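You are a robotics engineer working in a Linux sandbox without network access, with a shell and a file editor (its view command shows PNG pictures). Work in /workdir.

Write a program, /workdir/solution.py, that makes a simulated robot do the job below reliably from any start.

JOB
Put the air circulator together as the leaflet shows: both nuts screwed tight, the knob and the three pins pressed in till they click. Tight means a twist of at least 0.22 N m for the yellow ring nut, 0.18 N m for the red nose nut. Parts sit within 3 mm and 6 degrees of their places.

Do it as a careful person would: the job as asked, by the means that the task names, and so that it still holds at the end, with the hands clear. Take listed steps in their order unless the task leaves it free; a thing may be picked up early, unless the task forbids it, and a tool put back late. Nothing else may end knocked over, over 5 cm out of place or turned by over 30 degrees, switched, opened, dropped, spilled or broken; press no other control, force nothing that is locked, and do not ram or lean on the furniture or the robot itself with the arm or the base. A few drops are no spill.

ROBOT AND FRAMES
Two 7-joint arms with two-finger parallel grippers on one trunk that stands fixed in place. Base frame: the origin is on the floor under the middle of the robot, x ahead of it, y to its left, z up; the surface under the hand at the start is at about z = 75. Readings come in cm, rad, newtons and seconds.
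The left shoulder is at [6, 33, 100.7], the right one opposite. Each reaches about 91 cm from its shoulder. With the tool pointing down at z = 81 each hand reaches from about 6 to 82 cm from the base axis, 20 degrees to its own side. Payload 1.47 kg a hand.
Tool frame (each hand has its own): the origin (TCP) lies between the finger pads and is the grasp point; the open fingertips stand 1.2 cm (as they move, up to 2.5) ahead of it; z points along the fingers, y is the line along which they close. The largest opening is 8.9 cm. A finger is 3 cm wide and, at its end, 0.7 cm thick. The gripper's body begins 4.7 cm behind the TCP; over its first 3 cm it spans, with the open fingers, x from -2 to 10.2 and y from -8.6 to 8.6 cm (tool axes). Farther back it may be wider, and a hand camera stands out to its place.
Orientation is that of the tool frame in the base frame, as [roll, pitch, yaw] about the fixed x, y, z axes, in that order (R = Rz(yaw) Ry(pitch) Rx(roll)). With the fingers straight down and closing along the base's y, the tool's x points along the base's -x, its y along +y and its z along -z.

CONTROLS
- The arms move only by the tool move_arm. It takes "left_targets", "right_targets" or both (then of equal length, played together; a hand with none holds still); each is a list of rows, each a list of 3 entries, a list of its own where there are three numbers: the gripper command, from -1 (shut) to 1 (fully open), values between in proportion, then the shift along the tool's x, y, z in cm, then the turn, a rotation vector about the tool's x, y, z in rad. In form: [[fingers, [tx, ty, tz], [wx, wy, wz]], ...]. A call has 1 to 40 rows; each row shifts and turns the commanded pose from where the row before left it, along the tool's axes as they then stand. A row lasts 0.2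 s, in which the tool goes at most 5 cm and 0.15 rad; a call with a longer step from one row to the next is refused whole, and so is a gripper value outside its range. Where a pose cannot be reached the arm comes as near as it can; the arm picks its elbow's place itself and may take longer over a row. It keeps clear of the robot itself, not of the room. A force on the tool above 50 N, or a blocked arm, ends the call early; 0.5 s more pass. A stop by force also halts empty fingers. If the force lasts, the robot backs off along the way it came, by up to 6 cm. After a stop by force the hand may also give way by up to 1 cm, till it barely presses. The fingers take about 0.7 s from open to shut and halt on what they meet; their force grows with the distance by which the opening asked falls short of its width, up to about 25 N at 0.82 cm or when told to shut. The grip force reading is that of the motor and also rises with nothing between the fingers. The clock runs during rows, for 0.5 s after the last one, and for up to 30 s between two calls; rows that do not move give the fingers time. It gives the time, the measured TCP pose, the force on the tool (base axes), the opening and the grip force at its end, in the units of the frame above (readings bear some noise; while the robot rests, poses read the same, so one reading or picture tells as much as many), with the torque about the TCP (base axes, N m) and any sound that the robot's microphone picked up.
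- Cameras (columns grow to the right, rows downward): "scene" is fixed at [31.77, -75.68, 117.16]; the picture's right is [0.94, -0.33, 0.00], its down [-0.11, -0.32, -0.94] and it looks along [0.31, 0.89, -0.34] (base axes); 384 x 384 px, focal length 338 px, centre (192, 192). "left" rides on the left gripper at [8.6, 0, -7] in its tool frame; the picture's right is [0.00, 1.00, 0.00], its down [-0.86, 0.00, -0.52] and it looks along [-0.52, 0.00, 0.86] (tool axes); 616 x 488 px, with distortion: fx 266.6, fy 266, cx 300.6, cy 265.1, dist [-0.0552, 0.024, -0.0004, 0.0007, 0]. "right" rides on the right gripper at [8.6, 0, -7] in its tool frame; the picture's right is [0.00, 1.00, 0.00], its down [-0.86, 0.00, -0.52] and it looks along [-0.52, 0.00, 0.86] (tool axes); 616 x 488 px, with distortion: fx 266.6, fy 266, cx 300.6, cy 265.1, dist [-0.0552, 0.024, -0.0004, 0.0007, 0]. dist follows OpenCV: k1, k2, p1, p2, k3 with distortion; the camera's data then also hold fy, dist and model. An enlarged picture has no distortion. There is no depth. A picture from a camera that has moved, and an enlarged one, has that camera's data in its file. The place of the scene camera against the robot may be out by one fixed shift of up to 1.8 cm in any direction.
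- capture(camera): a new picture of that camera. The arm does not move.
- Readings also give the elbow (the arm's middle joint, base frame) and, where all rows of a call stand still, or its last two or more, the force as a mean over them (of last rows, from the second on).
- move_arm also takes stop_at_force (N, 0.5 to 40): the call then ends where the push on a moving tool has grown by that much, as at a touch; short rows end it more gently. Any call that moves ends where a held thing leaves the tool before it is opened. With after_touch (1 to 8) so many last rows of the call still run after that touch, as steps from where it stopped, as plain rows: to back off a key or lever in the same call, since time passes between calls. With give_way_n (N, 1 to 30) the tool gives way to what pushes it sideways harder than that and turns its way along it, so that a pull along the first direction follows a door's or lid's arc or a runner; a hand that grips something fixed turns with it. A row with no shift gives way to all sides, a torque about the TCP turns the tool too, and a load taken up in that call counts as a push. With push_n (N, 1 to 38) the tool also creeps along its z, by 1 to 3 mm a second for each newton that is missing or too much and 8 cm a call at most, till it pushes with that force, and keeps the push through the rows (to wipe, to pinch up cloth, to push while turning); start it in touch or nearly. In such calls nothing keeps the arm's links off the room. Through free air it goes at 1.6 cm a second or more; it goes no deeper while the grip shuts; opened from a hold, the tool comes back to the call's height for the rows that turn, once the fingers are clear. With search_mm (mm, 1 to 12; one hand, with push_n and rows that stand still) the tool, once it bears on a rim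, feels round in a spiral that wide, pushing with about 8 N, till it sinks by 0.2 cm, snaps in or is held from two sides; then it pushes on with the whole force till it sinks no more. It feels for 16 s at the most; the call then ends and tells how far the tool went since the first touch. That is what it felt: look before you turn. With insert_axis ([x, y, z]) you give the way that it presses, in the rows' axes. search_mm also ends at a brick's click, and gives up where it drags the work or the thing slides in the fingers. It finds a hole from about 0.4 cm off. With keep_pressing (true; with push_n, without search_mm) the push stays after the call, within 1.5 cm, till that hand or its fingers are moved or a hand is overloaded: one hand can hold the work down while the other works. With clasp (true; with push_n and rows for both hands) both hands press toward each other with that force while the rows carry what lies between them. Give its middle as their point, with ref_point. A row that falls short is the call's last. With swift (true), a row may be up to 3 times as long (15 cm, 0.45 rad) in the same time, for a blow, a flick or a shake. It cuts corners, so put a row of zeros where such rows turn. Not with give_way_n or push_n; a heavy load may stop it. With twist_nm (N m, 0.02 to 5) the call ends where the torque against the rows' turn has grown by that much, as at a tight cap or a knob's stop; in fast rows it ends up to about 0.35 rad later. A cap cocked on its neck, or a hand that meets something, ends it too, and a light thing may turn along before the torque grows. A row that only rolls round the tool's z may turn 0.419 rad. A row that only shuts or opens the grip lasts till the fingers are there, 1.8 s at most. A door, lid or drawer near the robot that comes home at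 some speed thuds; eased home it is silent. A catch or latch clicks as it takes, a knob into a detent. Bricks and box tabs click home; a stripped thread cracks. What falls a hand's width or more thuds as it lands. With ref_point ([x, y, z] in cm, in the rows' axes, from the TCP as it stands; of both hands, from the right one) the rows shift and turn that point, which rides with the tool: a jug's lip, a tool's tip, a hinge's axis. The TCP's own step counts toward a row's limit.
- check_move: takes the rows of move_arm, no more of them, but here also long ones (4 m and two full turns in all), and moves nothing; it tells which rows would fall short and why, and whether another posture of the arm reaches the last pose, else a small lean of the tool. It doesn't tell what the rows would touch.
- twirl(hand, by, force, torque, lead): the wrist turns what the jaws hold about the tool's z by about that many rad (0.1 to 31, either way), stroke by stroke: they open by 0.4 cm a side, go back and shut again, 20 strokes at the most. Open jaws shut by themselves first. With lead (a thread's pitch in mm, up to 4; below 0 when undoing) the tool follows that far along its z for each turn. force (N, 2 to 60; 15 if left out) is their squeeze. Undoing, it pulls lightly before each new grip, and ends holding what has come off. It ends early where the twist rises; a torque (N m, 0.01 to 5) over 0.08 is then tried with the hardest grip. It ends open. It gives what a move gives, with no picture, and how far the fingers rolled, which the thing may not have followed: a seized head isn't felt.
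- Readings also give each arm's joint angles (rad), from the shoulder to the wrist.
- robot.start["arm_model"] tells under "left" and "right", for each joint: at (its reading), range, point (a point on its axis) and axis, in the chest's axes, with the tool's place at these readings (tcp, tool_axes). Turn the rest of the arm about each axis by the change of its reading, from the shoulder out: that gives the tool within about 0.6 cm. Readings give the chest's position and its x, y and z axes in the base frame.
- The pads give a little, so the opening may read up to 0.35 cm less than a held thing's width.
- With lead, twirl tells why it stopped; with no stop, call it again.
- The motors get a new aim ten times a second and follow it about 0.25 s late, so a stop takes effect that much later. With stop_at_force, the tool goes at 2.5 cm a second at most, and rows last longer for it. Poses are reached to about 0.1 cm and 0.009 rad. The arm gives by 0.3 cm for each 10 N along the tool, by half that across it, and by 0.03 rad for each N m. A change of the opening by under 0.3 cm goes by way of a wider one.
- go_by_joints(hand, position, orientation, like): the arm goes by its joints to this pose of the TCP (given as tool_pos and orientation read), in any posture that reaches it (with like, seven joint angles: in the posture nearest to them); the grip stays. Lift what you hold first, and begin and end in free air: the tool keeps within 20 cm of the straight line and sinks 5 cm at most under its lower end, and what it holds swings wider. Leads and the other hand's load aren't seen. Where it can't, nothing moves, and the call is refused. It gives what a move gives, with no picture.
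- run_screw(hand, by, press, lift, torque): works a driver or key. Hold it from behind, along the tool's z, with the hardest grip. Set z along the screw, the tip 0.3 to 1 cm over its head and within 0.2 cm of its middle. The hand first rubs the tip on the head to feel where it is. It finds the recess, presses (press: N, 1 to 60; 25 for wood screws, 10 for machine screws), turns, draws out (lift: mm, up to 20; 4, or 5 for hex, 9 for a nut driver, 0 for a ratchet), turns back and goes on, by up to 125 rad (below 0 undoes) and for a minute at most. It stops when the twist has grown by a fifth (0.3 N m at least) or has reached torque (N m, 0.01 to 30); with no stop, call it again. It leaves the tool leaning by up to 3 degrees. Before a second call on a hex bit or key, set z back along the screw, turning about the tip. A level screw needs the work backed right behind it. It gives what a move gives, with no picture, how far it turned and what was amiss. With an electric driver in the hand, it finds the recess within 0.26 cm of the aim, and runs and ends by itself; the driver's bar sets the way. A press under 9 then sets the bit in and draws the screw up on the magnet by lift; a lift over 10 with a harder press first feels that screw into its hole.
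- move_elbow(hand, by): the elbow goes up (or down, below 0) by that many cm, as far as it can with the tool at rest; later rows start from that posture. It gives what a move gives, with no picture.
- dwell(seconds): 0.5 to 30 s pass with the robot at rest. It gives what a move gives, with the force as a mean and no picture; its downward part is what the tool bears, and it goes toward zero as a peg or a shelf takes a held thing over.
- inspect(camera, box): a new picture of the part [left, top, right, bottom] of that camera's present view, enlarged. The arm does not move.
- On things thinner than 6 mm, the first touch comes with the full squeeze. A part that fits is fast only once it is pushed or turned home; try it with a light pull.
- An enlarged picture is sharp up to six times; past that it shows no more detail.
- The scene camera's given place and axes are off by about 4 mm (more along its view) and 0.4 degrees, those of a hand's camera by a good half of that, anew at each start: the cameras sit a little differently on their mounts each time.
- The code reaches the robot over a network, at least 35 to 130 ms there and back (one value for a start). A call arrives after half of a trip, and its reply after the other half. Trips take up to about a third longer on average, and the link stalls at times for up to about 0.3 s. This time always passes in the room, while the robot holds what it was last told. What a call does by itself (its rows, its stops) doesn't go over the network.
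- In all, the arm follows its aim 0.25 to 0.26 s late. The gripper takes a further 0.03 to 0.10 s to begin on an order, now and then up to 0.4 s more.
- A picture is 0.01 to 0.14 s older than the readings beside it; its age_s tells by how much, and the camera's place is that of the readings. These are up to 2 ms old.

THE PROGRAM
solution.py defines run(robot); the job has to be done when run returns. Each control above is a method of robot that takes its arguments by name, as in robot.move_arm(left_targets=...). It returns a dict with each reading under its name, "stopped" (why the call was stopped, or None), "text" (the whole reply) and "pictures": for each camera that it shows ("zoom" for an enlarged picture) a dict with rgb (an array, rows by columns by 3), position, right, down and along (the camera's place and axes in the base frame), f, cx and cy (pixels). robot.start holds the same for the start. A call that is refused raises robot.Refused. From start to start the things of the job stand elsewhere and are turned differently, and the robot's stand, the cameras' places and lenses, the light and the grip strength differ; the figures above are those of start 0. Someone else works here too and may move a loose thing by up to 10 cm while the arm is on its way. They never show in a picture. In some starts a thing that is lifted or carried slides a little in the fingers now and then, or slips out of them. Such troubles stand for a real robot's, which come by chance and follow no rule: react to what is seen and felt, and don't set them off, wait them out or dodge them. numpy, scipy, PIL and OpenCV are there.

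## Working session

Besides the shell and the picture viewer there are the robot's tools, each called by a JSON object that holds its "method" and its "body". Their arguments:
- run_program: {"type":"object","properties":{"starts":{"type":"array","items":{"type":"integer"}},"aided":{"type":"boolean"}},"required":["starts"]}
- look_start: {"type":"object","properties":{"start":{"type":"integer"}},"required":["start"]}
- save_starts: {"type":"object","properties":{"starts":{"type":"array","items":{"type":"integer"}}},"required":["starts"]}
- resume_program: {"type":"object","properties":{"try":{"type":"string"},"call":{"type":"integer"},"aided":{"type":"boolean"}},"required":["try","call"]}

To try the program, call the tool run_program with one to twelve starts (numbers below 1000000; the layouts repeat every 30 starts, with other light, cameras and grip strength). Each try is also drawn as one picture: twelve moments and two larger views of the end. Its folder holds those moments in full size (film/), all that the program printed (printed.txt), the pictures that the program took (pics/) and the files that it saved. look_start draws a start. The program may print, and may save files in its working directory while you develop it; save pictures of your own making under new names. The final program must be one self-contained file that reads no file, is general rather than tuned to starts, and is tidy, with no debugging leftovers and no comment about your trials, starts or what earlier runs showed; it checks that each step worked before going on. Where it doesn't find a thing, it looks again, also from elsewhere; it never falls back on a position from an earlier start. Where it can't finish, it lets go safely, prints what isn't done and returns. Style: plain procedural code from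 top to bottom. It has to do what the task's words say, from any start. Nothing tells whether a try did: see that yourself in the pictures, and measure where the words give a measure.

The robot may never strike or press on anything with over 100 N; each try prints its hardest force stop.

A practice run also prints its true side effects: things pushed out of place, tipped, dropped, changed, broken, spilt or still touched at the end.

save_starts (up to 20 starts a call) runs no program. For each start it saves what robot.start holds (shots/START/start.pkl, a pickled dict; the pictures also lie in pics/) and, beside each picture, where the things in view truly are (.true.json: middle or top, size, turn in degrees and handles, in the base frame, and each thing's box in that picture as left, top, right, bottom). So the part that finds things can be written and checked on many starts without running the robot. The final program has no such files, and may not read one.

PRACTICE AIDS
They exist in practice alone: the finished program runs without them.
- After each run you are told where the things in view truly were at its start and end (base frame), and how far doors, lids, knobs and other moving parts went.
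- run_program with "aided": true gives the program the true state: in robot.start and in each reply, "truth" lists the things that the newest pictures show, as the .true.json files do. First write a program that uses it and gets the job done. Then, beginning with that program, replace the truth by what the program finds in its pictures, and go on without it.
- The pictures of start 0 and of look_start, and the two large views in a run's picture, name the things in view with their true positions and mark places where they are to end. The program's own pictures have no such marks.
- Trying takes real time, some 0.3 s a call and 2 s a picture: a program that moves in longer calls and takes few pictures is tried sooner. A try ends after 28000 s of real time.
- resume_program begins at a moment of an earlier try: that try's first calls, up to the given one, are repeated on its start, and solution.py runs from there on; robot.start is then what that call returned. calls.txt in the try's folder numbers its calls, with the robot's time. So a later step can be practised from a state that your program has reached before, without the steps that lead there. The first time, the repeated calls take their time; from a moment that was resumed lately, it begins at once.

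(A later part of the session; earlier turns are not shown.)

{"method": "run_program", "body": {"starts": [76,79,91,92,93,99,94,95,98,100], "aided": true}}

```text
start 76: the program ran to its end; ended at 1856 s after 821 calls; force stops 0; side effects: none; picture: runs/036_start76/film.png
truly, at the start (base frame, cm): air circulator base middle [64.0, -8.2, 83.6], turned -90.0 degrees; white rear guard middle [71.7, 21.8, 78.2], turned -90.0 degrees; blue impeller middle [55.1, 10.7, 77.4], turned -90.0 degrees; black front guard middle [69.7, -47.1, 78.6], turned 180.0 degrees; grey speed knob middle [44.4, -48.1, 76.8], turned 61.0 degrees; yellow ring nut middle [56.8, 24.3, 76.6], turned -75.0 degrees; red nose nut middle [50.1, -47.6, 76.9], turned 69.0 degrees; orange push pin middle [45.4, -37.5, 77.2], turned 89.0 degrees; orange push pin middle [46.9, -25.2, 77.2], turned 92.0 degrees; orange push pin middle [61.6, -23.6, 77.2], turned -57.0 degrees; green work board middle [63.4, -8.2, 76.0], turned -90.0 degrees
truly, at the end (base frame, cm): air circulator base middle [64.0, -8.2, 83.6], turned -90.0 degrees; white rear guard middle [67.5, -8.2, 87.2], turned -90.0 degrees; blue impeller middle [66.6, -8.3, 88.6], turned -122.0 degrees; black front guard middle [67.5, -8.2, 91.8], turned -89.0 degrees; grey speed knob middle [54.2, -8.3, 78.8], turned 112.0 degrees; yellow ring nut middle [66.4, -8.2, 85.9], turned -106.0 degrees; red nose nut middle [66.4, -8.2, 91.1], turned 64.0 degrees; orange push pin middle [79.1, -1.4, 76.7], turned -145.0 degrees; orange push pin middle [61.3, 0.5, 90.0], turned 59.0 degrees; orange push pin middle [76.6, -8.1, 90.0], turned -87.0 degrees; base tier left snap bead middle [47.8, 58.9, 96.7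], slid to 0.0 (shut 0.0, open 0.4); base tier left side panel middle [47.7, 58.9, 87.2], turned to 90.0 degrees (shut 0.0, open 90.0); base tier left door middle [60.5, 38.9, 87.1], turned to 0.0 degrees (shut 0.0, open 150.0); base tier front snap bead middle [71.4, 39.3, 96.7], slid to 0.0 (shut 0.0, open 0.4); base tier door frame middle [71.4, 39.1, 84.6], turned to 90.0 degrees (shut 0.0, open 90.0)
truly, parts that move: base tier left side panel turns from 0 (shut) to 90 (open) degrees: 90 at the start, 90 to 90 on the way, 90 at the end; base tier left door turns from 0 (shut) to 150 (open) degrees: 0 at the start, 0 to 0 on the way, 0 at the end; base tier front snap bead slides from 0 (shut) to 4 (open) mm: 0 at the start, 0 to 0 on the way, 0 at the end; base tier door frame turns from 0 (shut) to 90 (open) degrees: 90 at the start, 90 to 90 on the way, 90 at the end; base tier right door turns from 0 (shut) to 150 (open) degrees: 0 at the start, 0 to 0 on the way, 0 at the end; base tier left snap bead slides from 0 (shut) to 4 (open) mm: 0 at the start, 0 to 0 on the way, 0 at the end
===== pin ok R-45 x4
===== pin ok R+30 x2
REFUSED go_by_joints refused: it found no way there; nothing moved
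REFUSED go_by_joints refused: it found no way there; nothing moved
===== pin FAILED R+30 x0
Not fitted: pin

start 79: the program ran to its end; ended at 1043 s after 410 calls; force stops 0; side effects: none; picture: runs/036_start79/film.png
truly, at the start (base frame, cm): air circulator base middle [59.6, 1.0, 83.6], turned -90.0 degrees; white rear guard middle [67.5, 31.0, 78.2], turned -90.0 degrees; blue impeller middle [50.8, 20.0, 77.4], turned -90.0 degrees; black front guard middle [74.7, -31.7, 78.6], turned 179.0 degrees; grey speed knob middle [43.8, -36.5, 76.8], turned 170.0 degrees; yellow ring nut middle [41.0, 41.4, 76.6], turned -10.0 degrees; red nose nut middle [41.5, -8.8, 76.9], turned 81.0 degrees; orange push pin middle [48.4, -21.7, 77.2], turned 133.0 degrees; orange push pin middle [44.9, -25.2, 77.2], turned 31.0 degrees; orange push pin middle [53.9, -26.1, 77.2], turned -5.0 degrees; green work board middle [59.0, 1.0, 76.0], turned -90.0 degrees; base tier left door middle [53.9, 48.8, 87.1], turned to 0.0 degrees (shut 0.0, open 150.0)
truly, at the end (base frame, cm): air circulator base middle [59.6, 1.0, 83.6], turned -90.0 degrees; white rear guard middle [61.6, 0.1, 87.2], turned 150.0 degrees; blue impeller middle [62.3, 0.9, 88.6], turned -96.0 degrees; black front guard middle [61.6, 0.1, 91.8], turned 150.0 degrees; grey speed knob middle [49.8, 0.9, 78.8], turned -129.0 degrees; yellow ring nut middle [62.0, 1.0, 85.9], turned 14.0 degrees; red nose nut middle [62.0, 1.0, 91.1], turned 80.0 degrees; orange push pin middle [57.1, 9.7, 90.0], turned 165.0 degrees; orange push pin middle [57.1, -7.8, 90.0], turned 150.0 degrees; base tier left door middle [53.9, 48.8, 87.1], turned to 0.0 degrees (shut 0.0, open 150.0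); base tier left snap bead middle [42.1, 69.3, 96.7], slid to 0.0 (shut 0.0, open 0.4); base tier front snap bead middle [64.8, 48.7, 96.7], slid to 0.0 (shut 0.0, open 0.4); base tier left side panel middle [41.9, 69.3, 87.2], turned to 90.0 degrees (shut 0.0, open 90.0); base tier door frame middle [64.8, 48.5, 84.6], turned to 90.0 degrees (shut 0.0, open 90.0)
truly, parts that move: base tier left door turns from 0 (shut) to 150 (open) degrees: 0 at the start, 0 to 0 on the way, 0 at the end; base tier left side panel turns from 0 (shut) to 90 (open) degrees: 90 at the start, 90 to 90 on the way, 90 at the end; base tier door frame turns from 0 (shut) to 90 (open) degrees: 90 at the start, 90 to 90 on the way, 90 at the end; base tier right door turns from 0 (shut) to 150 (open) degrees: 0 at the start, 0 to 0 on the way, 0 at the end; base tier front snap bead slides from 0 (shut) to 4 (open) mm: 0 at the start, 0 to 0 on the way, 0 at the end; base tier left snap bead slides from 0 (shut) to 4 (open) mm: 0 at the start, 0 to 0 on the way, 0 at the end
===== knob ok R-15 x2
===== pin ok L+0 x2
REFUSED go_by_joints refused: it found no way there; nothing moved
===== pin ok L+22 x2
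===== pin ok R+0 x2
The air circulator is assembled.

start 91: the program ran to its end; ended at 1332 s after 466 calls; force stops 0; side effects: none; picture: runs/036_start91/film.png
truly, at the start (base frame, cm): air circulator base middle [64.6, 6.0, 83.6], turned -90.0 degrees; white rear guard middle [72.5, 36.0, 78.2], turned -90.0 degrees; blue impeller middle [55.8, 25.0, 77.4], turned -90.0 degrees; black front guard middle [69.2, -23.2, 78.6], turned -86.0 degrees; grey speed knob middle [49.6, -35.7, 76.8], turned 95.0 degrees; yellow ring nut middle [45.4, 39.2, 76.6], turned -124.0 degrees; red nose nut middle [61.6, -39.3, 76.4], turned 169.0 degrees; orange push pin middle [63.0, -7.9, 77.2], turned -137.0 degrees; orange push pin middle [50.0, -5.0, 77.2], turned 79.0 degrees; orange push pin middle [49.0, -9.3, 77.2], turned -54.0 degrees; green work board middle [64.0, 6.0, 76.0], turned -90.0 degrees
truly, at the end (base frame, cm): air circulator base middle [64.6, 6.0, 83.6], turned -90.0 degrees; white rear guard middle [68.1, 6.1, 87.2], turned -90.0 degrees; blue impeller middle [67.3, 5.9, 88.6], turned -112.0 degrees; black front guard middle [68.1, 6.1, 91.8], turned -90.0 degrees; grey speed knob middle [54.8, 6.0, 78.8], turned 116.0 degrees; yellow ring nut middle [67.0, 6.0, 85.9], turned 175.0 degrees; red nose nut middle [67.0, 6.0, 91.1], turned -90.0 degrees; orange push pin middle [60.8, 4.9, 78.9], turned 141.0 degrees; orange push pin middle [62.0, 14.8, 90.0], turned -65.0 degrees; base tier left door middle [59.4, 53.1, 87.1], turned to 0.0 degrees (shut 0.0, open 150.0); base tier left snap bead middle [47.1, 73.3, 96.7], slid to 0.0 (shut 0.0, open 0.4); base tier front snap bead middle [70.3, 53.3, 96.7], slid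 to 0.0 (shut 0.0, open 0.4); base tier left side panel middle [47.0, 73.3, 87.2], turned to 90.0 degrees (shut 0.0, open 90.0); base tier door frame middle [70.3, 53.1, 84.6], turned to 90.0 degrees (shut 0.0, open 90.0)
truly, parts that move: base tier left door turns from 0 (shut) to 150 (open) degrees: 0 at the start, 0 to 0 on the way, 0 at the end; base tier left side panel turns from 0 (shut) to 90 (open) degrees: 90 at the start, 90 to 90 on the way, 90 at the end; base tier door frame turns from 0 (shut) to 90 (open) degrees: 90 at the start, 90 to 90 on the way, 90 at the end; base tier right door turns from 0 (shut) to 150 (open) degrees: 0 at the start, 0 to 0 on the way, 0 at the end; base tier front snap bead slides from 0 (shut) to 4 (open) mm: 0 at the start, 0 to 0 on the way, 0 at the end; base tier left snap bead slides from 0 (shut) to 4 (open) mm: 0 at the start, 0 to 0 on the way, 0 at the end
===== ring  ok L+0 x2
===== pin ok L+0 x2
===== pin ok L+22 x2
===== pin FAILED L+22 x14
Not fitted: pin

start 92: the program ran to its end; ended at 1286 s after 494 calls; force stops 0; side effects: none; picture: runs/036_start92/film.png
truly, at the start (base frame, cm): air circulator base middle [69.6, 11.0, 83.6], turned -90.0 degrees; white rear guard middle [77.5, 41.0, 78.2], turned -90.0 degrees; blue impeller middle [60.8, 30.0, 77.4], turned -90.0 degrees; black front guard middle [76.6, -22.3, 78.6], turned 85.0 degrees; grey speed knob middle [52.3, -4.2, 76.8], turned -34.0 degrees; yellow ring nut middle [59.9, 43.2, 76.6], turned 6.0 degrees; red nose nut middle [62.6, -4.5, 76.9], turned 103.0 degrees; orange push pin middle [51.8, 1.3, 77.2], turned 11.0 degrees; orange push pin middle [51.4, 11.1, 77.2], turned -116.0 degrees; orange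 push pin middle [60.1, -30.9, 77.2], turned 37.0 degrees; green work board middle [69.0, 11.0, 76.0], turned -90.0 degrees
truly, at the end (base frame, cm): air circulator base middle [67.5, 11.0, 83.6], turned -90.0 degrees; white rear guard middle [70.9, 11.1, 87.2], turned -90.0 degrees; blue impeller middle [70.2, 11.0, 88.6], turned -104.0 degrees; black front guard middle [69.4, 10.2, 91.8], turned 150.0 degrees; grey speed knob middle [57.7, 11.0, 78.8], turned -15.0 degrees; yellow ring nut middle [69.9, 11.0, 85.9], turned -68.0 degrees; red nose nut middle [69.9, 11.0, 91.1], turned 70.0 degrees; orange push pin middle [64.9, 19.8, 90.0], turned -12.0 degrees; orange push pin middle [64.8, 2.3, 90.0], turned -38.0 degrees; orange push pin middle [80.0, 11.1, 90.0], turned 34.0 degrees; base tier left door middle [64.2, 58.0, 87.1], turned to 0.0 degrees (shut 0.0, open 150.0); base tier front snap bead middle [75.1, 58.2, 96.7], slid to 0.0 (shut 0.0, open 0.4); base tier left side panel middle [51.9, 78.3, 87.2], turned to 90.0 degrees (shut 0.0, open 90.0)
truly, parts that move: base tier left door turns from 0 (shut) to 150 (open) degrees: 0 at the start, 0 to 0 on the way, 0 at the end; base tier left side panel turns from 0 (shut) to 90 (open) degrees: 90 at the start, 90 to 90 on the way, 90 at the end; base tier door frame turns from 0 (shut) to 90 (open) degrees: 90 at the start, 90 to 90 on the way, 90 at the end; base tier front snap bead slides from 0 (shut) to 4 (open) mm: 0 at the start, 0 to 0 on the way, 0 at the end; base tier right door turns from 0 (shut) to 150 (open) degrees: 0 at the start, 0 to 0 on the way, 0 at the end
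===== pin ok L+0 x2
===== pin ok R+46 x6
===== pin ok L+22 x4
The air circulator is assembled.

start 93: the program ran to its end; ended at 1561 s after 623 calls; force stops 0; side effects: none; picture: runs/036_start93/film.png
truly, at the start (base frame, cm): air circulator base middle [64.6, 1.0, 83.6], turned -90.0 degrees; white rear guard middle [72.5, 31.0, 78.2], turned -90.0 degrees; blue impeller middle [55.8, 20.0, 77.4], turned -90.0 degrees; black front guard middle [78.2, -36.1, 78.6], turned -107.0 degrees; grey speed knob middle [47.4, -1.9, 76.8], turned 144.0 degrees; yellow ring nut middle [50.4, 40.2, 76.6], turned 165.0 degrees; red nose nut middle [50.2, -21.4, 76.9], turned -122.0 degrees; orange push pin middle [61.2, -15.1, 77.2], turned 15.0 degrees; orange push pin middle [61.6, -41.2, 77.2], turned -156.0 degrees; orange push pin middle [51.3, -34.7, 77.2], turned -128.0 degrees; green work board middle [64.0, 1.0, 76.0], turned -90.0 degrees
truly, at the end (base frame, cm): air circulator base middle [63.2, 1.2, 83.6], turned -90.0 degrees; white rear guard middle [66.6, 1.3, 87.2], turned -91.0 degrees; blue impeller middle [65.8, 1.0, 88.6], turned -140.0 degrees; black front guard middle [66.6, 1.3, 91.8], turned -91.0 degrees; grey speed knob middle [53.4, 1.2, 78.8], turned 157.0 degrees; yellow ring nut middle [65.6, 1.3, 85.9], turned 63.0 degrees; red nose nut middle [65.6, 1.3, 91.1], turned -102.0 degrees; orange push pin middle [60.6, 10.1, 90.0], turned -41.0 degrees; orange push pin middle [75.7, 1.2, 90.1], turned -119.0 degrees; orange push pin middle [60.4, -7.4, 90.0], turned -56.0 degrees; base tier left snap bead middle [47.6, 68.1, 96.7], slid to 0.0 (shut 0.0, open 0.4); base tier left door middle [60.3, 48.2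, 87.1], turned to 0.0 degrees (shut 0.0, open 150.0); base tier left side panel middle [47.4, 68.1, 87.2], turned to 90.0 degrees (shut 0.0, open 90.0); base tier front snap bead middle [71.2, 48.6, 96.7], slid to 0.0 (shut 0.0, open 0.4); base tier door frame middle [71.2, 48.4, 84.6], turned to 90.0 degrees (shut 0.0, open 90.0)
truly, parts that move: base tier left door turns from 0 (shut) to 150 (open) degrees: 0 at the start, 0 to 0 on the way, 0 at the end; base tier left side panel turns from 0 (shut) to 90 (open) degrees: 90 at the start, 90 to 90 on the way, 90 at the end; base tier front snap bead slides from 0 (shut) to 4 (open) mm: 0 at the start, 0 to 0 on the way, 0 at the end; base tier door frame turns from 0 (shut) to 90 (open) degrees: 90 at the start, 90 to 90 on the way, 90 at the end; base tier right door turns from 0 (shut) to 150 (open) degrees: 0 at the start, 0 to 0 on the way, 0 at the end; base tier left snap bead slides from 0 (shut) to 4 (open) mm: 0 at the start, 0 to 0 on the way, 0 at the end
===== rear  ok L+0 x2
REFUSED go_by_joints refused: it found no way there; nothing moved
===== impel ok L+15 x4
===== pin ok L+0 x3
===== pin ok R+46 x4
===== pin ok L+22 x6
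The air circulator is assembled.

start 99: the program ran to its end; ended at 1409 s after 550 calls; force stops 0; side effects: none; picture: runs/036_start99/film.png
truly, at the start (base frame, cm): air circulator base middle [59.3, 15.7, 83.6], turned -90.0 degrees; white rear guard middle [67.4, 45.7, 78.2], turned -90.0 degrees; blue impeller middle [50.7, 34.8, 77.4], turned -90.0 degrees; black front guard middle [63.3, -21.2, 78.6], turned 88.0 degrees; grey speed knob middle [44.3, -5.3, 76.8], turned 99.0 degrees; yellow ring nut middle [52.2, 54.1, 76.6], turned 61.0 degrees; red nose nut middle [48.3, -26.2, 76.9], turned 123.0 degrees; orange push pin middle [44.0, -25.1, 77.2], turned -72.0 degrees; orange push pin middle [45.5, -18.2, 77.2], turned 83.0 degrees; orange push pin middle [61.9, -4.4, 77.2], turned 64.0 degrees; green work board middle [58.7, 15.7, 76.0], turned -90.0 degrees
truly, at the end (base frame, cm): air circulator base middle [59.3, 15.7, 83.6], turned -90.0 degrees; white rear guard middle [61.2, 14.7, 87.2], turned 150.0 degrees; blue impeller middle [62.0, 15.6, 88.6], turned -112.0 degrees; black front guard middle [61.2, 14.8, 91.8], turned 150.0 degrees; grey speed knob middle [49.5, 15.8, 78.8], turned 102.0 degrees; yellow ring nut middle [61.7, 15.7, 85.9], turned 89.0 degrees; red nose nut middle [61.7, 15.7, 91.1], turned 69.0 degrees; orange push pin middle [71.8, 15.7, 90.0], turned 3.0 degrees; orange push pin middle [56.6, 24.4, 90.0], turned -124.0 degrees; orange push pin middle [56.7, 6.9, 90.0], turned 103.0 degrees; base tier left door middle [53.8, 62.8, 87.1], turned to 0.0 degrees (shut 0.0, open 150.0); base tier front snap bead middle [64.7, 63.2, 96.7], slid to 0.0 (shut 0.0, open 0.4); base tier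 door frame middle [64.7, 63.0, 84.6], turned to 90.0 degrees (shut 0.0, open 90.0)
truly, parts that move: base tier left door turns from 0 (shut) to 150 (open) degrees: 0 at the start, 0 to 0 on the way, 0 at the end; base tier front snap bead slides from 0 (shut) to 4 (open) mm: 0 at the start, 0 to 0 on the way, 0 at the end; base tier door frame turns from 0 (shut) to 90 (open) degrees: 90 at the start, 90 to 90 on the way, 90 at the end; base tier right door turns from 0 (shut) to 150 (open) degrees: 0 at the start, 0 to 0 on the way, 0 at the end; base tier left side panel turns from 0 (shut) to 90 (open) degrees: 90 at the start, 90 to 90 on the way, 90 at the end
===== pin ok L+46 x4
===== pin ok R+0 x2
===== pin ok L+15 x12
The air circulator is assembled.

start 94: the program ran to its end; ended at 1224 s after 446 calls; force stops 0; side effects: none; picture: runs/036_start94/film.png
truly, at the start (base frame, cm): air circulator base middle [69.6, 11.0, 83.6], turned -90.0 degrees; white rear guard middle [77.5, 41.0, 78.2], turned -90.0 degrees; blue impeller middle [60.8, 30.0, 77.4], turned -90.0 degrees; black front guard middle [80.2, -27.1, 78.6], turned 150.0 degrees; grey speed knob middle [54.0, -18.1, 76.8], turned 45.0 degrees; yellow ring nut middle [58.1, 50.7, 76.6], turned -78.0 degrees; red nose nut middle [50.8, -2.6, 76.9], turned 84.0 degrees; orange push pin middle [62.2, -34.0, 76.3], turned 66.0 degrees; orange push pin middle [62.6, -20.8, 77.2], turned -25.0 degrees; orange push pin middle [51.3, -8.4, 77.2], turned -110.0 degrees; green work board middle [69.0, 11.0, 76.0], turned -90.0 degrees
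truly, at the end (base frame, cm): air circulator base middle [67.7, 11.2, 83.6], turned -90.0 degrees; white rear guard middle [71.1, 11.1, 87.2], turned -90.0 degrees; blue impeller middle [70.4, 11.1, 88.6], turned -102.0 degrees; black front guard middle [69.7, 10.3, 91.8], turned 150.0 degrees; grey speed knob middle [57.9, 11.2, 78.8], turned 52.0 degrees; yellow ring nut middle [70.1, 11.2, 85.9], turned -48.0 degrees; red nose nut middle [70.1, 11.2, 91.1], turned 88.0 degrees; orange push pin middle [80.6, 4.0, 77.2], turned 12.0 degrees; orange push pin middle [65.1, 19.9, 90.0], turned 107.0 degrees; orange push pin middle [59.5, 6.3, 76.7], turned -54.0 degrees; base tier left door middle [63.6, 58.7, 87.1], turned to 0.0 degrees (shut 0.0, open 150.0); base tier front snap bead middle [74.5, 58.9, 96.7], slid to 0.0 (shut 0.0, open 0.4); base tier left side panel middle [51.0, 78.8, 87.2], turned to 90.0 degrees (shut 0.0, open 90.0)
truly, parts that move: base tier left door turns from 0 (shut) to 150 (open) degrees: 0 at the start, 0 to 0 on the way, 0 at the end; base tier left side panel turns from 0 (shut) to 90 (open) degrees: 90 at the start, 90 to 90 on the way, 90 at the end; base tier door frame turns from 0 (shut) to 90 (open) degrees: 90 at the start, 90 to 90 on the way, 90 at the end; base tier front snap bead slides from 0 (shut) to 4 (open) mm: 0 at the start, 0 to 0 on the way, 0 at the end; base tier right door turns from 0 (shut) to 150 (open) degrees: 0 at the start, 0 to 0 on the way, 0 at the end
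===== knob ok L+0 x2
===== pin ok L+22 x2
===== pin FAILED L+22 x15
GAVE UP
Not fitted: pin, pin

start 95: the program ran to its end; ended at 2062 s after 881 calls; force stops 0; side effects: none; picture: runs/036_start95/film.png
truly, at the start (base frame, cm): air circulator base middle [69.6, 11.0, 83.6], turned -90.0 degrees; white rear guard middle [77.5, 41.0, 78.2], turned -90.0 degrees; blue impeller middle [56.5, 32.8, 77.4], turned 68.0 degrees; black front guard middle [78.5, -29.0, 78.6], turned -45.0 degrees; grey speed knob middle [51.6, -14.9, 76.8], turned -132.0 degrees; yellow ring nut middle [57.7, 47.4, 76.6], turned 32.0 degrees; red nose nut middle [63.3, -10.1, 76.9], turned 44.0 degrees; orange push pin middle [51.7, -31.1, 77.2], turned 129.0 degrees; orange push pin middle [57.8, -31.4, 77.2], turned 64.0 degrees; orange push pin middle [49.2, -22.3, 77.2], turned -119.0 degrees; green work board middle [69.0, 11.0, 76.0], turned -90.0 degrees
truly, at the end (base frame, cm): air circulator base middle [67.5, 11.4, 83.6], turned -90.0 degrees; white rear guard middle [70.9, 11.3, 87.2], turned -90.0 degrees; blue impeller middle [69.7, 11.6, 88.6], turned 52.0 degrees; black front guard middle [69.4, 12.3, 91.8], turned 30.0 degrees; grey speed knob middle [57.7, 11.4, 78.8], turned -136.0 degrees; yellow ring nut middle [69.9, 11.4, 85.9], turned -45.0 degrees; red nose nut middle [69.9, 11.4, 91.1], turned 40.0 degrees; orange push pin middle [85.0, 12.2, 76.7], turned 132.0 degrees; orange push pin middle [64.8, 20.1, 90.0], turned 163.0 degrees; base tier left door middle [63.6, 58.7, 87.1], turned to 0.0 degrees (shut 0.0, open 150.0); base tier front snap bead middle [74.5, 58.9, 96.7], slid to 0.0 (shut 0.0, open 0.4); base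 tier left side panel middle [51.0, 78.8, 87.2], turned to 90.0 degrees (shut 0.0, open 90.0)
truly, parts that move: base tier left door turns from 0 (shut) to 150 (open) degrees: 0 at the start, 0 to 0 on the way, 0 at the end; base tier left side panel turns from 0 (shut) to 90 (open) degrees: 90 at the start, 90 to 90 on the way, 90 at the end; base tier door frame turns from 0 (shut) to 90 (open) degrees: 90 at the start, 90 to 90 on the way, 90 at the end; base tier front snap bead slides from 0 (shut) to 4 (open) mm: 0 at the start, 0 to 0 on the way, 0 at the end; base tier right door turns from 0 (shut) to 150 (open) degrees: 0 at the start, 0 to 0 on the way, 0 at the end
===== pin ok L-45 x7
===== pin ok L+30 x2
REFUSED go_by_joints refused: it found no way there; nothing moved
===== pin FAILED L+30 x0
Not fitted: pin

start 98: the program ran to its end; ended at 1555 s after 629 calls; force stops 0; side effects: none; picture: runs/036_start98/film.png
truly, at the start (base frame, cm): air circulator base middle [69.6, 11.0, 83.6], turned -90.0 degrees; white rear guard middle [77.5, 41.0, 78.2], turned -90.0 degrees; blue impeller middle [60.8, 30.0, 77.4], turned -90.0 degrees; black front guard middle [83.5, -23.1, 78.6], turned -81.0 degrees; grey speed knob middle [64.8, -28.1, 76.8], turned -179.0 degrees; yellow ring nut middle [57.2, 47.9, 76.6], turned 26.0 degrees; red nose nut middle [52.6, 15.3, 76.9], turned 123.0 degrees; orange push pin middle [54.0, -5.7, 77.2], turned 79.0 degrees; orange push pin middle [54.2, 3.2, 77.2], turned -170.0 degrees; orange push pin middle [65.2, -2.4, 77.2], turned 20.0 degrees
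truly, at the end (base frame, cm): air circulator base middle [67.6, 11.1, 83.6], turned -90.0 degrees; white rear guard middle [71.0, 11.2, 87.2], turned -90.0 degrees; blue impeller middle [70.3, 11.1, 88.6], turned -106.0 degrees; black front guard middle [70.9, 11.3, 91.8], turned -90.0 degrees; grey speed knob middle [57.8, 11.1, 78.8], turned -137.0 degrees; yellow ring nut middle [70.0, 11.1, 85.9], turned -48.0 degrees; red nose nut middle [70.0, 11.1, 91.1], turned 164.0 degrees; orange push pin middle [64.9, 19.9, 90.0], turned 60.0 degrees; orange push pin middle [64.9, 2.4, 90.0], turned -22.0 degrees; orange push pin middle [80.1, 11.2, 90.0], turned 51.0 degrees; base tier left door middle [65.0, 57.6, 87.1], turned to 0.0 degrees (shut 0.0, open 150.0); base tier front snap bead middle [75.9, 57.9, 96.7], slid to 0.0 (shut 0.0, open 0.4); base tier left side panel middle [52.4, 77.7, 87.2], turned to 90.0 degrees (shut 0.0, open 90.0)
truly, parts that move: base tier left door turns from 0 (shut) to 150 (open) degrees: 0 at the start, 0 to 0 on the way, 0 at the end; base tier left side panel turns from 0 (shut) to 90 (open) degrees: 90 at the start, 90 to 90 on the way, 90 at the end; base tier door frame turns from 0 (shut) to 90 (open) degrees: 90 at the start, 90 to 90 on the way, 90 at the end; base tier front snap bead slides from 0 (shut) to 4 (open) mm: 0 at the start, 0 to 0 on the way, 0 at the end; base tier right door turns from 0 (shut) to 150 (open) degrees: 0 at the start, 0 to 0 on the way, 0 at the end
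===== pin ok L+0 x2
===== pin ok R-45 x6
===== pin ok L+30 x12
REFUSED go_by_joints refused: it found no way there; nothing moved
The air circulator is assembled.

start 100: the program ran to its end; ended at 1191 s after 476 calls; force stops 0; side effects: none; picture: runs/036_start100/film.png
truly, at the start (base frame, cm): air circulator base middle [59.2, -0.5, 83.6], turned -90.0 degrees; white rear guard middle [68.0, 32.7, 78.2], turned 84.0 degrees; blue impeller middle [46.9, 19.1, 77.4], turned -171.0 degrees; black front guard middle [63.5, -38.0, 78.6], turned -164.0 degrees; grey speed knob middle [45.2, -37.6, 76.8], turned 12.0 degrees; yellow ring nut middle [47.1, 38.4, 76.6], turned -175.0 degrees; red nose nut middle [40.4, -38.2, 76.9], turned -105.0 degrees; orange push pin middle [43.6, -16.8, 77.2], turned 85.0 degrees; orange push pin middle [44.8, -28.6, 77.2], turned -23.0 degrees; orange push pin middle [40.3, -12.8, 77.2], turned 76.0 degrees; green work board middle [58.6, -0.5, 76.0], turned -90.0 degrees
truly, at the end (base frame, cm): air circulator base middle [59.2, -0.5, 83.6], turned -89.0 degrees; white rear guard middle [61.1, 0.4, 87.2], turned 30.0 degrees; blue impeller middle [61.5, -0.8, 88.6], turned 172.0 degrees; black front guard middle [62.6, -0.5, 91.8], turned -90.0 degrees; grey speed knob middle [49.4, -0.6, 78.8], turned 53.0 degrees; yellow ring nut middle [61.6, -0.5, 85.9], turned -172.0 degrees; red nose nut middle [61.6, -0.5, 91.1], turned -80.0 degrees; orange push pin middle [56.5, -9.2, 90.0], turned -38.0 degrees; orange push pin middle [56.6, 8.3, 90.0], turned 109.0 degrees; base tier left snap bead middle [43.0, 66.9, 96.7], slid to 0.0 (shut 0.0, open 0.4); base tier left door middle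 [55.7, 46.9, 87.1], turned to 0.0 degrees (shut 0.0, open 150.0); base tier front snap bead middle [66.6, 47.2, 96.7], slid to 0.0 (shut 0.0, open 0.4); base tier left side panel middle [42.9, 66.9, 87.2], turned to 90.0 degrees (shut 0.0, open 90.0); base tier door frame middle [66.6, 47.0, 84.6], turned to 90.0 degrees (shut 0.0, open 90.0)
truly, parts that move: base tier left door turns from 0 (shut) to 150 (open) degrees: 0 at the start, 0 to 0 on the way, 0 at the end; base tier left side panel turns from 0 (shut) to 90 (open) degrees: 90 at the start, 90 to 90 on the way, 90 at the end; base tier door frame turns from 0 (shut) to 90 (open) degrees: 90 at the start, 90 to 90 on the way, 90 at the end; base tier right door turns from 0 (shut) to 150 (open) degrees: 0 at the start, 0 to 0 on the way, 0 at the end; base tier front snap bead slides from 0 (shut) to 4 (open) mm: 0 at the start, 0 to 0 on the way, 0 at the end; base tier left snap bead slides from 0 (shut) to 4 (open) mm: 0 at the start, 0 to 0 on the way, 0 at the end
===== pin ok L+46 x4
===== pin ok R+15 x2
===== pin ok R+46 x6
The air circulator is assembled.
```

```bash
cd /workdir; for s in 76 79 91 92 93 99 94 95 98 100; do echo "== $s"; grep -n "> draw_clear" runs/036_start$s/log.txt | cut -c1-100; done; for s in 92 ; do awk '/> draw_clear/,/< draw_clear/' runs/036_start$s/log.txt | cut -c1-190; done
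```

```text
== 76
356: 281  792.4 > draw_clear pin [59.37 -0.51 76.69]
== 79
== 91
460: 356 1004.2 > draw_clear pin [60.77  4.94 80.19]
477: 367 1036.3 > draw_clear pin [60.77  4.92 80.21]
491: 378 1064.9 > draw_clear pin [60.76  4.94 80.21]
508: 389 1094.6 > draw_clear pin [60.73  4.95 80.32]
526: 401 1133.2 > draw_clear pin [60.77  4.91 80.23]
540: 412 1163.7 > draw_clear pin [60.78  4.9  80.17]
557: 424 1198.7 > draw_clear pin [60.82  4.96 80.12]
575: 436 1233.8 > draw_clear pin [60.75  4.89 80.19]
594: 452 1280.7 > draw_clear pin [60.76  4.97 80.23]
612: 464 1316.1 > draw_clear pin [60.75  4.96 80.26]
== 92
397: 312  903.8 > draw_clear pin [61.61 17.89 76.69]
== 93
== 99
556: 428 1132.7 > draw_clear pin [46.77 -1.88 76.69]
569: 436 1152.5 > draw_clear pin [46.81 -1.92 76.69]
== 94
489: 385 1007.7 > draw_clear pin [58.49  5.44 76.69]
505: 393 1037.8 > draw_clear pin [58.45  5.5  76.69]
520: 401 1061.2 > draw_clear pin [58.49  5.49 76.69]
541: 413 1102.9 > draw_clear pin [58.45  5.49 76.69]
558: 420 1128.9 > draw_clear pin [58.48  5.52 76.69]
573: 428 1152.7 > draw_clear pin [58.45  5.5  76.69]
588: 436 1180.5 > draw_clear pin [58.45  5.5  76.69]
604: 444 1212.6 > draw_clear pin [58.5   5.49 76.69]
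== 95
== 98
== 100
 312  903.8 > draw_clear pin [61.61 17.89 76.69]
 314  913.7      move_ l 16  [55.86 25.56 79.85] F [-0.6 -0.4 -0.6] w 4.04 J-2.5,-0.4,2.4,2.4,2.1,1.0,-2.6 
 315  914.5      move_ l 1 stop=5 [55.6  25.48 79.69] F [-0.1  0.   0.2] w 4.04 J-2.5,-0.4,2.4,2.4,2.1,1.1,-2.6 
 316  918.5      move_ l 17 stop=5 [61.45 19.89 79.72] F [ 0.1 -0.5  0. ] w 4.04 J-2.4,-0.6,2.5,2.2,2.2,1.0,-2.5 
 317  919.7      move_ l 3 stop=5 [61.26 19.85 78.56] F [ 0.6 -0.1  0.2] w 4.04 J-2.5,-0.6,2.5,2.2,2.2,1.0,-2.5 
 318  921.1      move_ l 1  [61.25 19.85 78.57] F [-0.3 -0.9 -0.1] w 2.75 J-2.5,-0.6,2.5,2.2,2.2,1.0,-2.5 
 319  922.5      move_ l 4 stop=9 [61.28 19.88 79.74] F [ 0.  -0.4  0. ] w 2.75 J-2.4,-0.6,2.5,2.2,2.2,1.0,-2.5 
 320  927.0      move_ l 20 stop=12 [55.78 25.61 79.77] F [ 0.4 -0.5 -0.6] w 2.75 J-2.5,-0.4,2.4,2.4,2.1,1.1,-2.6 
 321  928.6      move_ l 8 stop=2 [55.75 25.55 78.5 ] F [0.5 0.4 0.7] w 2.75 J-2.5,-0.5,2.4,2.4,2.1,1.1,-2.6 STOP5: TOUCH
 322  929.6      move_ l 1  [55.77 25.56 78.51] F [-0.5  0.2 -0.3] w 4.05 J-2.5,-0.5,2.4,2.4,2.1,1.1,-2.6 
 323  931.4      move_ l 6 stop=12 [55.68 25.59 80.81] F [0.2 0.3 0.2] w 4.05 J-2.5,-0.4,2.4,2.4,2.1,1.0,-2.6 
 323  931.4 < draw_clear None
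```

```bash
cd /workdir; for s in 76 95; do echo "== $s"; awk '/===== pin/{n++} n>=5' runs/036_start$s/log.txt | grep -v "move_ \|go_by" | cut -c1-190 | head -24; done
```

```text
== 76
 382  989.8 ===== pin 2
 382  989.8 > find_part pin [ 61.5  -17.05  88.68] 0
 386  998.0   chart pin:78/-0=0.83
 386  998.0   fit#64 fit_round_part pin score 0.00 [77.98 -0.24 75.9 ] moved [0. 0. 0.] tilt 0.0 yaw 0.0 | err [-1.12  1.16  0.3 ] yaw -55 tilt 90
 386  998.0   fit#65 fit_round_part pin score 0.00 [77.98 -0.24 75.9 ] moved [0. 0. 0.] tilt 0.0 yaw 0.0 | err [-1.12  1.16  0.3 ] yaw -55 tilt 90
 412 1045.4   chart pin:78/-1=0.77
 412 1045.4   fit#66 fit_round_part pin score 0.00 [78.12 -0.69 75.9 ] moved [0. 0. 0.] tilt 0.0 yaw 0.0 | err [-0.98  0.71  0.3 ] yaw -55 tilt 90
 412 1045.4   fit#67 fit_round_part pin score 0.00 [78.12 -0.69 75.9 ] moved [0. 0. 0.] tilt 0.0 yaw 0.0 | err [-0.98  0.71  0.3 ] yaw -55 tilt 90
 417 1059.3 < find_part None
 417 1059.3 > inspect_seat pin 2 False
 417 1059.3 > look_at_fan [ 61.5  -17.05  90.53]
 427 1078.5   fit#68 track_fan front guard score 0.60 [66.49 -8.27 89.06] moved [ 0.03  0.01 -0.04] tilt 0.0 yaw 0.6 | err [ 0.09 -0.05 -0.04] yaw 1 tilt 0
 427 1078.5 < look_at_fan ..
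 427 1078.5   fit#69 inspect_seat pin score 0.28 [ 61.73 -16.98  88.1 ] moved [ 0.19  0.07 -0.58] tilt 1.3 yaw -0.0 | err [-14.9  -8.9  -0.5] yaw 3 tilt 0
 427 1078.5 < inspect_seat (None, False)
 427 1078.5 > find_part pin [ 61.54 -17.05  88.68] 1
 430 1082.5   chart pin:78/-0=0.90
 430 1082.5   fit#70 fit_round_part pin score 0.00 [77.95 -0.34 75.9 ] moved [0. 0. 0.] tilt 0.0 yaw 0.0 | err [-1.15  1.06  0.3 ] yaw -55 tilt 90
 430 1082.5   fit#71 fit_round_part pin score 0.00 [77.95 -0.34 75.9 ] moved [0. 0. 0.] tilt 0.0 yaw 0.0 | err [-1.15  1.06  0.3 ] yaw -55 tilt 90
 456 1129.0   chart pin:78/-1=0.86
 456 1129.0   fit#72 fit_round_part pin score 0.00 [78.23 -0.79 75.9 ] moved [0. 0. 0.] tilt 0.0 yaw 0.0 | err [-0.87  0.61  0.3 ] yaw -55 tilt 90
 456 1129.0   fit#73 fit_round_part pin score 0.00 [78.23 -0.79 75.9 ] moved [0. 0. 0.] tilt 0.0 yaw 0.0 | err [-0.87  0.61  0.3 ] yaw -55 tilt 90
 461 1143.8 < find_part None
 461 1143.8 > inspect_seat pin 2 False
== 95
 435 1132.2 ===== pin 2
 435 1132.2 > find_part pin [64.76  2.71 88.68] 0
 438 1136.2   chart pin:84/11=0.81
 438 1136.2   fit#75 fit_round_part pin score 0.00 [84.08 11.03 75.9 ] moved [0. 0. 0.] tilt 0.0 yaw 0.0 | err [-0.92 -1.17  0.  ] yaw 222 tilt 90
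 438 1136.2   fit#76 fit_round_part pin score 0.00 [84.08 11.03 75.9 ] moved [0. 0. 0.] tilt 0.0 yaw 0.0 | err [-0.92 -1.17  0.  ] yaw 222 tilt 90
 464 1182.0   chart pin:84/11=0.72
 464 1182.0   fit#77 fit_round_part pin score 0.00 [84.16 11.12 75.9 ] moved [0. 0. 0.] tilt 0.0 yaw 0.0 | err [-0.84 -1.08  0.  ] yaw 222 tilt 90
 464 1182.0   fit#78 fit_round_part pin score 0.00 [84.16 11.12 75.9 ] moved [0. 0. 0.] tilt 0.0 yaw 0.0 | err [-0.84 -1.08  0.  ] yaw 222 tilt 90
 469 1193.9 < find_part None
 469 1193.9 > inspect_seat pin 2 False
 469 1193.9 > look_at_fan [64.76  2.71 90.53]
 479 1215.0   fit#79 track_fan front guard score 0.69 [69.84 11.45 89.06] moved [ 0.03  0.03 -0.04] tilt 0.1 yaw -0.1 | err [-0.1   0.1  -0.04] yaw 120 tilt 0
 479 1215.0 < look_at_fan ..
 479 1215.0   fit#80 inspect_seat pin score 0.18 [64.75  2.86 88.04] moved [-0.04  0.12 -0.64] tilt 0.6 yaw -0.0 | err [ -0.05 -17.25  -0.56] yaw 253 tilt 1
 479 1215.0 < inspect_seat (None, False)
 479 1215.0 > find_part pin [64.78  2.74 88.68] 1
 482 1219.1   chart pin:84/11=0.73
 482 1219.1   fit#81 fit_round_part pin score 0.00 [84.1  11.14 75.9 ] moved [0. 0. 0.] tilt 0.0 yaw 0.0 | err [-0.9  -1.06  0.  ] yaw 222 tilt 90
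 482 1219.1   fit#82 fit_round_part pin score 0.00 [84.1  11.14 75.9 ] moved [0. 0. 0.] tilt 0.0 yaw 0.0 | err [-0.9  -1.06  0.  ] yaw 222 tilt 90
 508 1265.9   chart pin:84/11=0.86
 508 1265.9   fit#83 fit_round_part pin score 0.00 [84.02 11.03 75.9 ] moved [0. 0. 0.] tilt 0.0 yaw 0.0 | err [-0.98 -1.17  0.  ] yaw 222 tilt 90
 508 1265.9   fit#84 fit_round_part pin score 0.00 [84.02 11.03 75.9 ] moved [0. 0. 0.] tilt 0.0 yaw 0.0 | err [-0.98 -1.17  0.  ] yaw 222 tilt 90
 513 1281.2 < find_part None
 513 1281.2 > inspect_seat pin 2 False
```

```bash
cd /workdir; for s in 79 94; do echo "== $s"; awk '/===== knob 0/,/===== knob ok/' runs/036_start$s/log.txt | grep -v "move_ \|go_by\|find_part" | cut -c1-170 | head -12; done; echo == 91;  awk '/===== ring nut 0/,/===== ring  ok/' runs/036_start91/log.txt | grep -v "move_ \|go_by\|find_part\|twirl" | cut -c1-170 | head -12;  echo == 93;  awk '/===== rear guard 0/,/===== rear  ok/' runs/036_start93/log.txt | grep -v "go_by\|find_part\|twirl" | cut -c1-170 | head -24
```

```text
== 79
  18   31.2 ===== knob 0
  21   36.0   chart imp:50/20=1.10 rea:66/31=0.77,79/-30=0.20 fro:75/-30=0.89,78/13=0.33,43/-37=0.21 rin:41/41=0.96 nos:41/-9=0.95 kno:44/-36=0.78,75/23=0.38,79/30=0.24 p
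  25   44.6   fit#2 fit_round_part knob score 0.81 [ 43.75 -36.52  75.88] moved [ 0.14 -0.2  -0.02] tilt 0.5 yaw -0.0 | err [-0.04 -0.02 -0.02] yaw 260 tilt 0
  26   44.6   plan knob R+0 grip [0.   0.   3.11] roll 0.1>0.1 stretch 30>48 
  26   44.6 > pick_up right knob [ 43.76 -36.52  75.9 ] [0.   0.   3.11]
  28   47.1   fit#3 pick_up knob score 0.01 [ 43.79 -36.5   75.9 ] moved [ 0.04  0.01 -0.  ] tilt 0.0 yaw -1.4 | err [-2.31 -5.1  -0.  ] yaw 256 tilt 0
  28   47.1 < pick_up None
  33   54.4   chart imp:50/20=1.09 rea:66/31=0.78,79/-30=0.21 fro:75/-30=0.90,79/17=0.30,54/39=0.15 rin:41/41=0.97 nos:41/-9=0.96 kno:46/-31=0.73,76/23=0.38,79/30=0.18 pi
  37   64.8   fit#4 fit_round_part knob score 0.70 [ 46.06 -31.34  75.95] moved [ 0.2  -0.18  0.05] tilt 0.6 yaw 0.0 | err [-0.03  0.05  0.05] yaw 256 tilt 0
  38   64.8   plan knob R-15 grip [-0.22 -0.39  3.41] roll -0.1>0.4 stretch 39>54 
  38   64.8 > pick_up right knob [ 46.07 -31.35  75.9 ] [-0.22 -0.39  3.41]
  40   69.3   fit#5 pick_up knob score 0.61 [ 46.14 -31.31  75.88] moved [ 0.07  0.04 -0.02] tilt 0.0 yaw -64.1 | err [ 0.04  0.09 -0.02] yaw 256 tilt 0
== 94
  18   29.7 ===== knob 0
  21   34.3   chart imp:60/29=1.06 rea:76/41=0.88,86/-25=0.25,91/2=0.16 fro:81/-26=0.89,87/11=0.29,88/33=0.26 rin:58/51=0.93 nos:51/-3=0.89 kno:54/-18=0.78 pin:51/-8=0.93
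  25   43.3   fit#2 fit_round_part knob score 0.80 [ 53.97 -18.2   75.89] moved [ 0.06  0.08 -0.01] tilt 0.7 yaw -0.0 | err [-0.02 -0.09 -0.01] yaw 135 tilt 0
  26   43.3   UNREACHABLE right [ 53.08 -18.29  79.01] roll -0.2 lean 0 [59.18 10.43 81.01] roll 0.1 lean 0 right hand would fall short: row 16, 17, 18 (row 16: joint 1 a
  29   52.8   plan knob L+0 grip [-0.64  0.64  3.11] roll 0.7>-0.4 stretch 62>50 
  29   52.8 > pick_up left knob [ 53.98 -18.19  75.9 ] [-0.64  0.64  3.11]
  31   59.2   fit#3 pick_up knob score 0.01 [ 54.   -18.19  75.9 ] moved [0.02 0.   0.  ] tilt 0.0 yaw 36.4 | err [-0.9  -3.69  0.  ] yaw 136 tilt 0
  31   59.2 < pick_up None
  35   66.1   chart imp:60/29=1.06 rea:76/41=0.89,86/-25=0.25,92/1=0.18 fro:81/-26=0.88,87/8=0.27,89/34=0.24 rin:58/51=0.93 nos:51/-3=0.88 kno:55/-13=0.81 pin:51/-8=0.93,
  39   75.0   fit#4 fit_round_part knob score 0.82 [ 55.23 -13.12  75.94] moved [-0.08  0.08  0.04] tilt 0.4 yaw -0.0 | err [-0.07 -0.12  0.04] yaw 135 tilt 0
  42   82.3   plan knob L+0 grip [-0.64  0.64  3.11] roll -0.2>-0.4 stretch 59>50 
  42   82.3 > pick_up left knob [ 55.23 -13.12  75.9 ] [-0.64  0.64  3.11]
== 91
  76  142.6 ===== ring nut 0
  79  149.3   chart imp:55/24=1.06 fro:68/-23=0.87,86/-2=0.44,89/27=0.27 rin:45/39=0.90 nos:61/-39=0.66,60/-35=0.29 pin:49/-9=0.93,63/-8=0.87,50/-5=0.84
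  83  158.9   fit#17 fit_round_part ring nut score 0.80 [45.48 39.22 75.92] moved [ 0.08 -0.    0.02] tilt 1.9 yaw 0.0 | err [0.05 0.03 0.02] yaw -34 tilt 0
  83  158.9   fit#18 <genexpr> ring nut foot score 0.35 [45.31 39.21 77.28] moved [-0.13 -0.02  0.02] tilt 177.1 yaw 0.0 
  84  158.9   plan ring nut L+0 grip [0.   0.   2.56] roll -0.1>0.2 stretch 32>60 
  84  158.9 > pick_up left ring nut [45.46 39.23 75.9 ] [0.   0.   2.56]
  86  164.3   fit#19 pick_up ring nut score 0.01 [45.38 39.16 75.9 ] moved [-0.07 -0.07  0.  ] tilt 0.0 yaw 167.3 | err [-2.92 -0.94  0.  ] yaw -33 tilt 0
  86  164.3 < pick_up None
  90  169.7   chart imp:55/24=1.07 fro:68/-23=0.86,86/-2=0.42,89/25=0.24 rin:54/42=0.95 nos:61/-39=0.62,60/-35=0.30 pin:49/-9=0.95,50/-5=0.90,63/-8=0.88
  94  180.6   fit#20 fit_round_part ring nut score 0.76 [53.9  41.91 75.99] moved [ 0.14 -0.    0.09] tilt 0.9 yaw 0.0 | err [ 0.1  -0.08  0.09] yaw -33 tilt 0
  94  180.6   fit#21 <genexpr> ring nut foot score 0.30 [53.88 42.01 77.29] moved [-0.03  0.08 -0.04] tilt 177.3 yaw -0.0 
  95  180.6   plan ring nut L+0 grip [-0.26  0.15  2.56] roll 0.2>-0.1 stretch 41>60 
== 93
  59  105.0 ===== rear guard 0
  60  109.8      move_ l 19  [ 35.75  42.07 108.14] F [ 0.4  0.6 -0.1] w 8.87 J0.6,-1.6,-0.8,2.6,-0.6,1.2,-0.4 
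  63  111.6   chart imp:55/19=1.06 rea:71/31=0.67,82/-35=0.23 fro:77/-36=0.89,85/10=0.34,86/-12=0.31 rin:50/40=0.92 nos:50/-21=0.91 pin:61/-15=0.88,52/-35=0.87,62/-41=0.8
  64  116.3      move_ l 16  [70.67 31.37 97.71] F [ 0.5 -0.6 -0.3] w 8.87 J0.2,0.5,-0.2,1.4,0.1,1.1,-0.1 
  66  118.5      move_ l 8  [59.52 31.5  93.74] F [ 1.1 -0.4  0.3] w 8.87 J0.2,-0.0,-0.2,2.5,-0.0,-0.1,0.0 
  67  118.5   fit#8 fit_guard rear guard score 0.84 [71.52 31.04 75.91] moved [ 0.62 -0.15  0.01] tilt 0.2 yaw 0.1 | err [0.11 0.04 0.01] yaw 0 tilt 0
  67  118.5   fit#9 fit_guard rear guard ears score 0.84 [71.52 31.04 75.9 ] moved [ 0.01  0.   -0.01] tilt 0.2 yaw 0.1 
  67  118.5   fit#10 fit_guard rear guard score 0.84 [71.53 31.04 75.91] moved [ 0.01 -0.    0.01] tilt 0.3 yaw 0.1 | err [0.12 0.04 0.01] yaw 0 tilt 0
  68  118.5   plan rear guard L+0 grip [-8.82  0.    5.78] roll -1.5>-1.0 stretch 49>54 
  68  118.5 > pick_up left rear guard [71.51 31.03 75.9 ] [-8.82  0.    5.78]
  69  127.2      move_ l 22  [62.73 30.96 85.23] F [-0.8  0.1  1.2] w 2.25 J0.1,0.4,-0.0,1.8,0.0,0.9,-1.5 
  70  127.2   fit#11 pick_up rear guard score 0.81 [71.5  31.15 75.92] moved [-0.01  0.12  0.02] tilt 0.1 yaw 0.1 | err [0.09 0.15 0.02] yaw 0 tilt 0
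  71  128.1      move_ l 1 stop=5 [62.68 31.09 85.13] F [ 0.  -0.6  0.6] w 2.25 J0.1,0.4,-0.0,1.8,0.0,0.9,-1.5 
  72  130.1      move_ l 7 stop=5 [62.62 31.19 81.83] F [0.2 0.6 0.5] w 2.25 J0.1,0.5,-0.0,1.8,0.0,0.8,-1.6 
  73  130.8      move_ l 1 stop=5 [62.7  31.14 81.7 ] F [-0.3  0.5  0.4] w 2.25 J0.1,0.5,-0.0,1.8,0.0,0.8,-1.5 
  74  131.9      move_ l 1  [62.69 31.15 81.68] F [-1.1  0.4 -0.1] w 0.5 J0.1,0.5,-0.0,1.8,0.0,0.8,-1.5 
  75  133.3      move_ l 4 stop=9 [62.72 31.25 83.15] F [ 0.8 -0.4 -0.5] w 0.5 J0.1,0.5,-0.0,1.8,0.0,0.9,-1.5 
  75  133.3 < pick_up [ 0.04 -8.82  5.83]
  75  133.3 > insert left rear guard [ 0.04 -8.82  5.83] [65.53  1.37 84.9 ]
  76  135.3      move_ l 16  [60.97 23.48 97.73] F [-0.7 -1.8  0.2] w 0.0 J0.1,0.3,0.0,1.6,-0.0,1.2,-1.4 STOP8: the held thing left the tool
  76  135.3 < insert False
  76  135.3 > set_down left rear guard [ 0.04 -8.82  5.83] [73.5 32.  75.9]
  77  136.4      move_ l 1  [61.06 23.63 97.72] F [ 0.  -0.6  0. ] w 2.28 J0.1,0.3,0.0,1.6,-0.0,1.2,-1.4 
  78  139.1      move_ l 11 stop=12 [ 61.06  23.64 101.64] F [1.1 0.3 0. ] w 2.28 J0.1,0.3,0.0,1.6,-0.0,1.3,-1.4 
```

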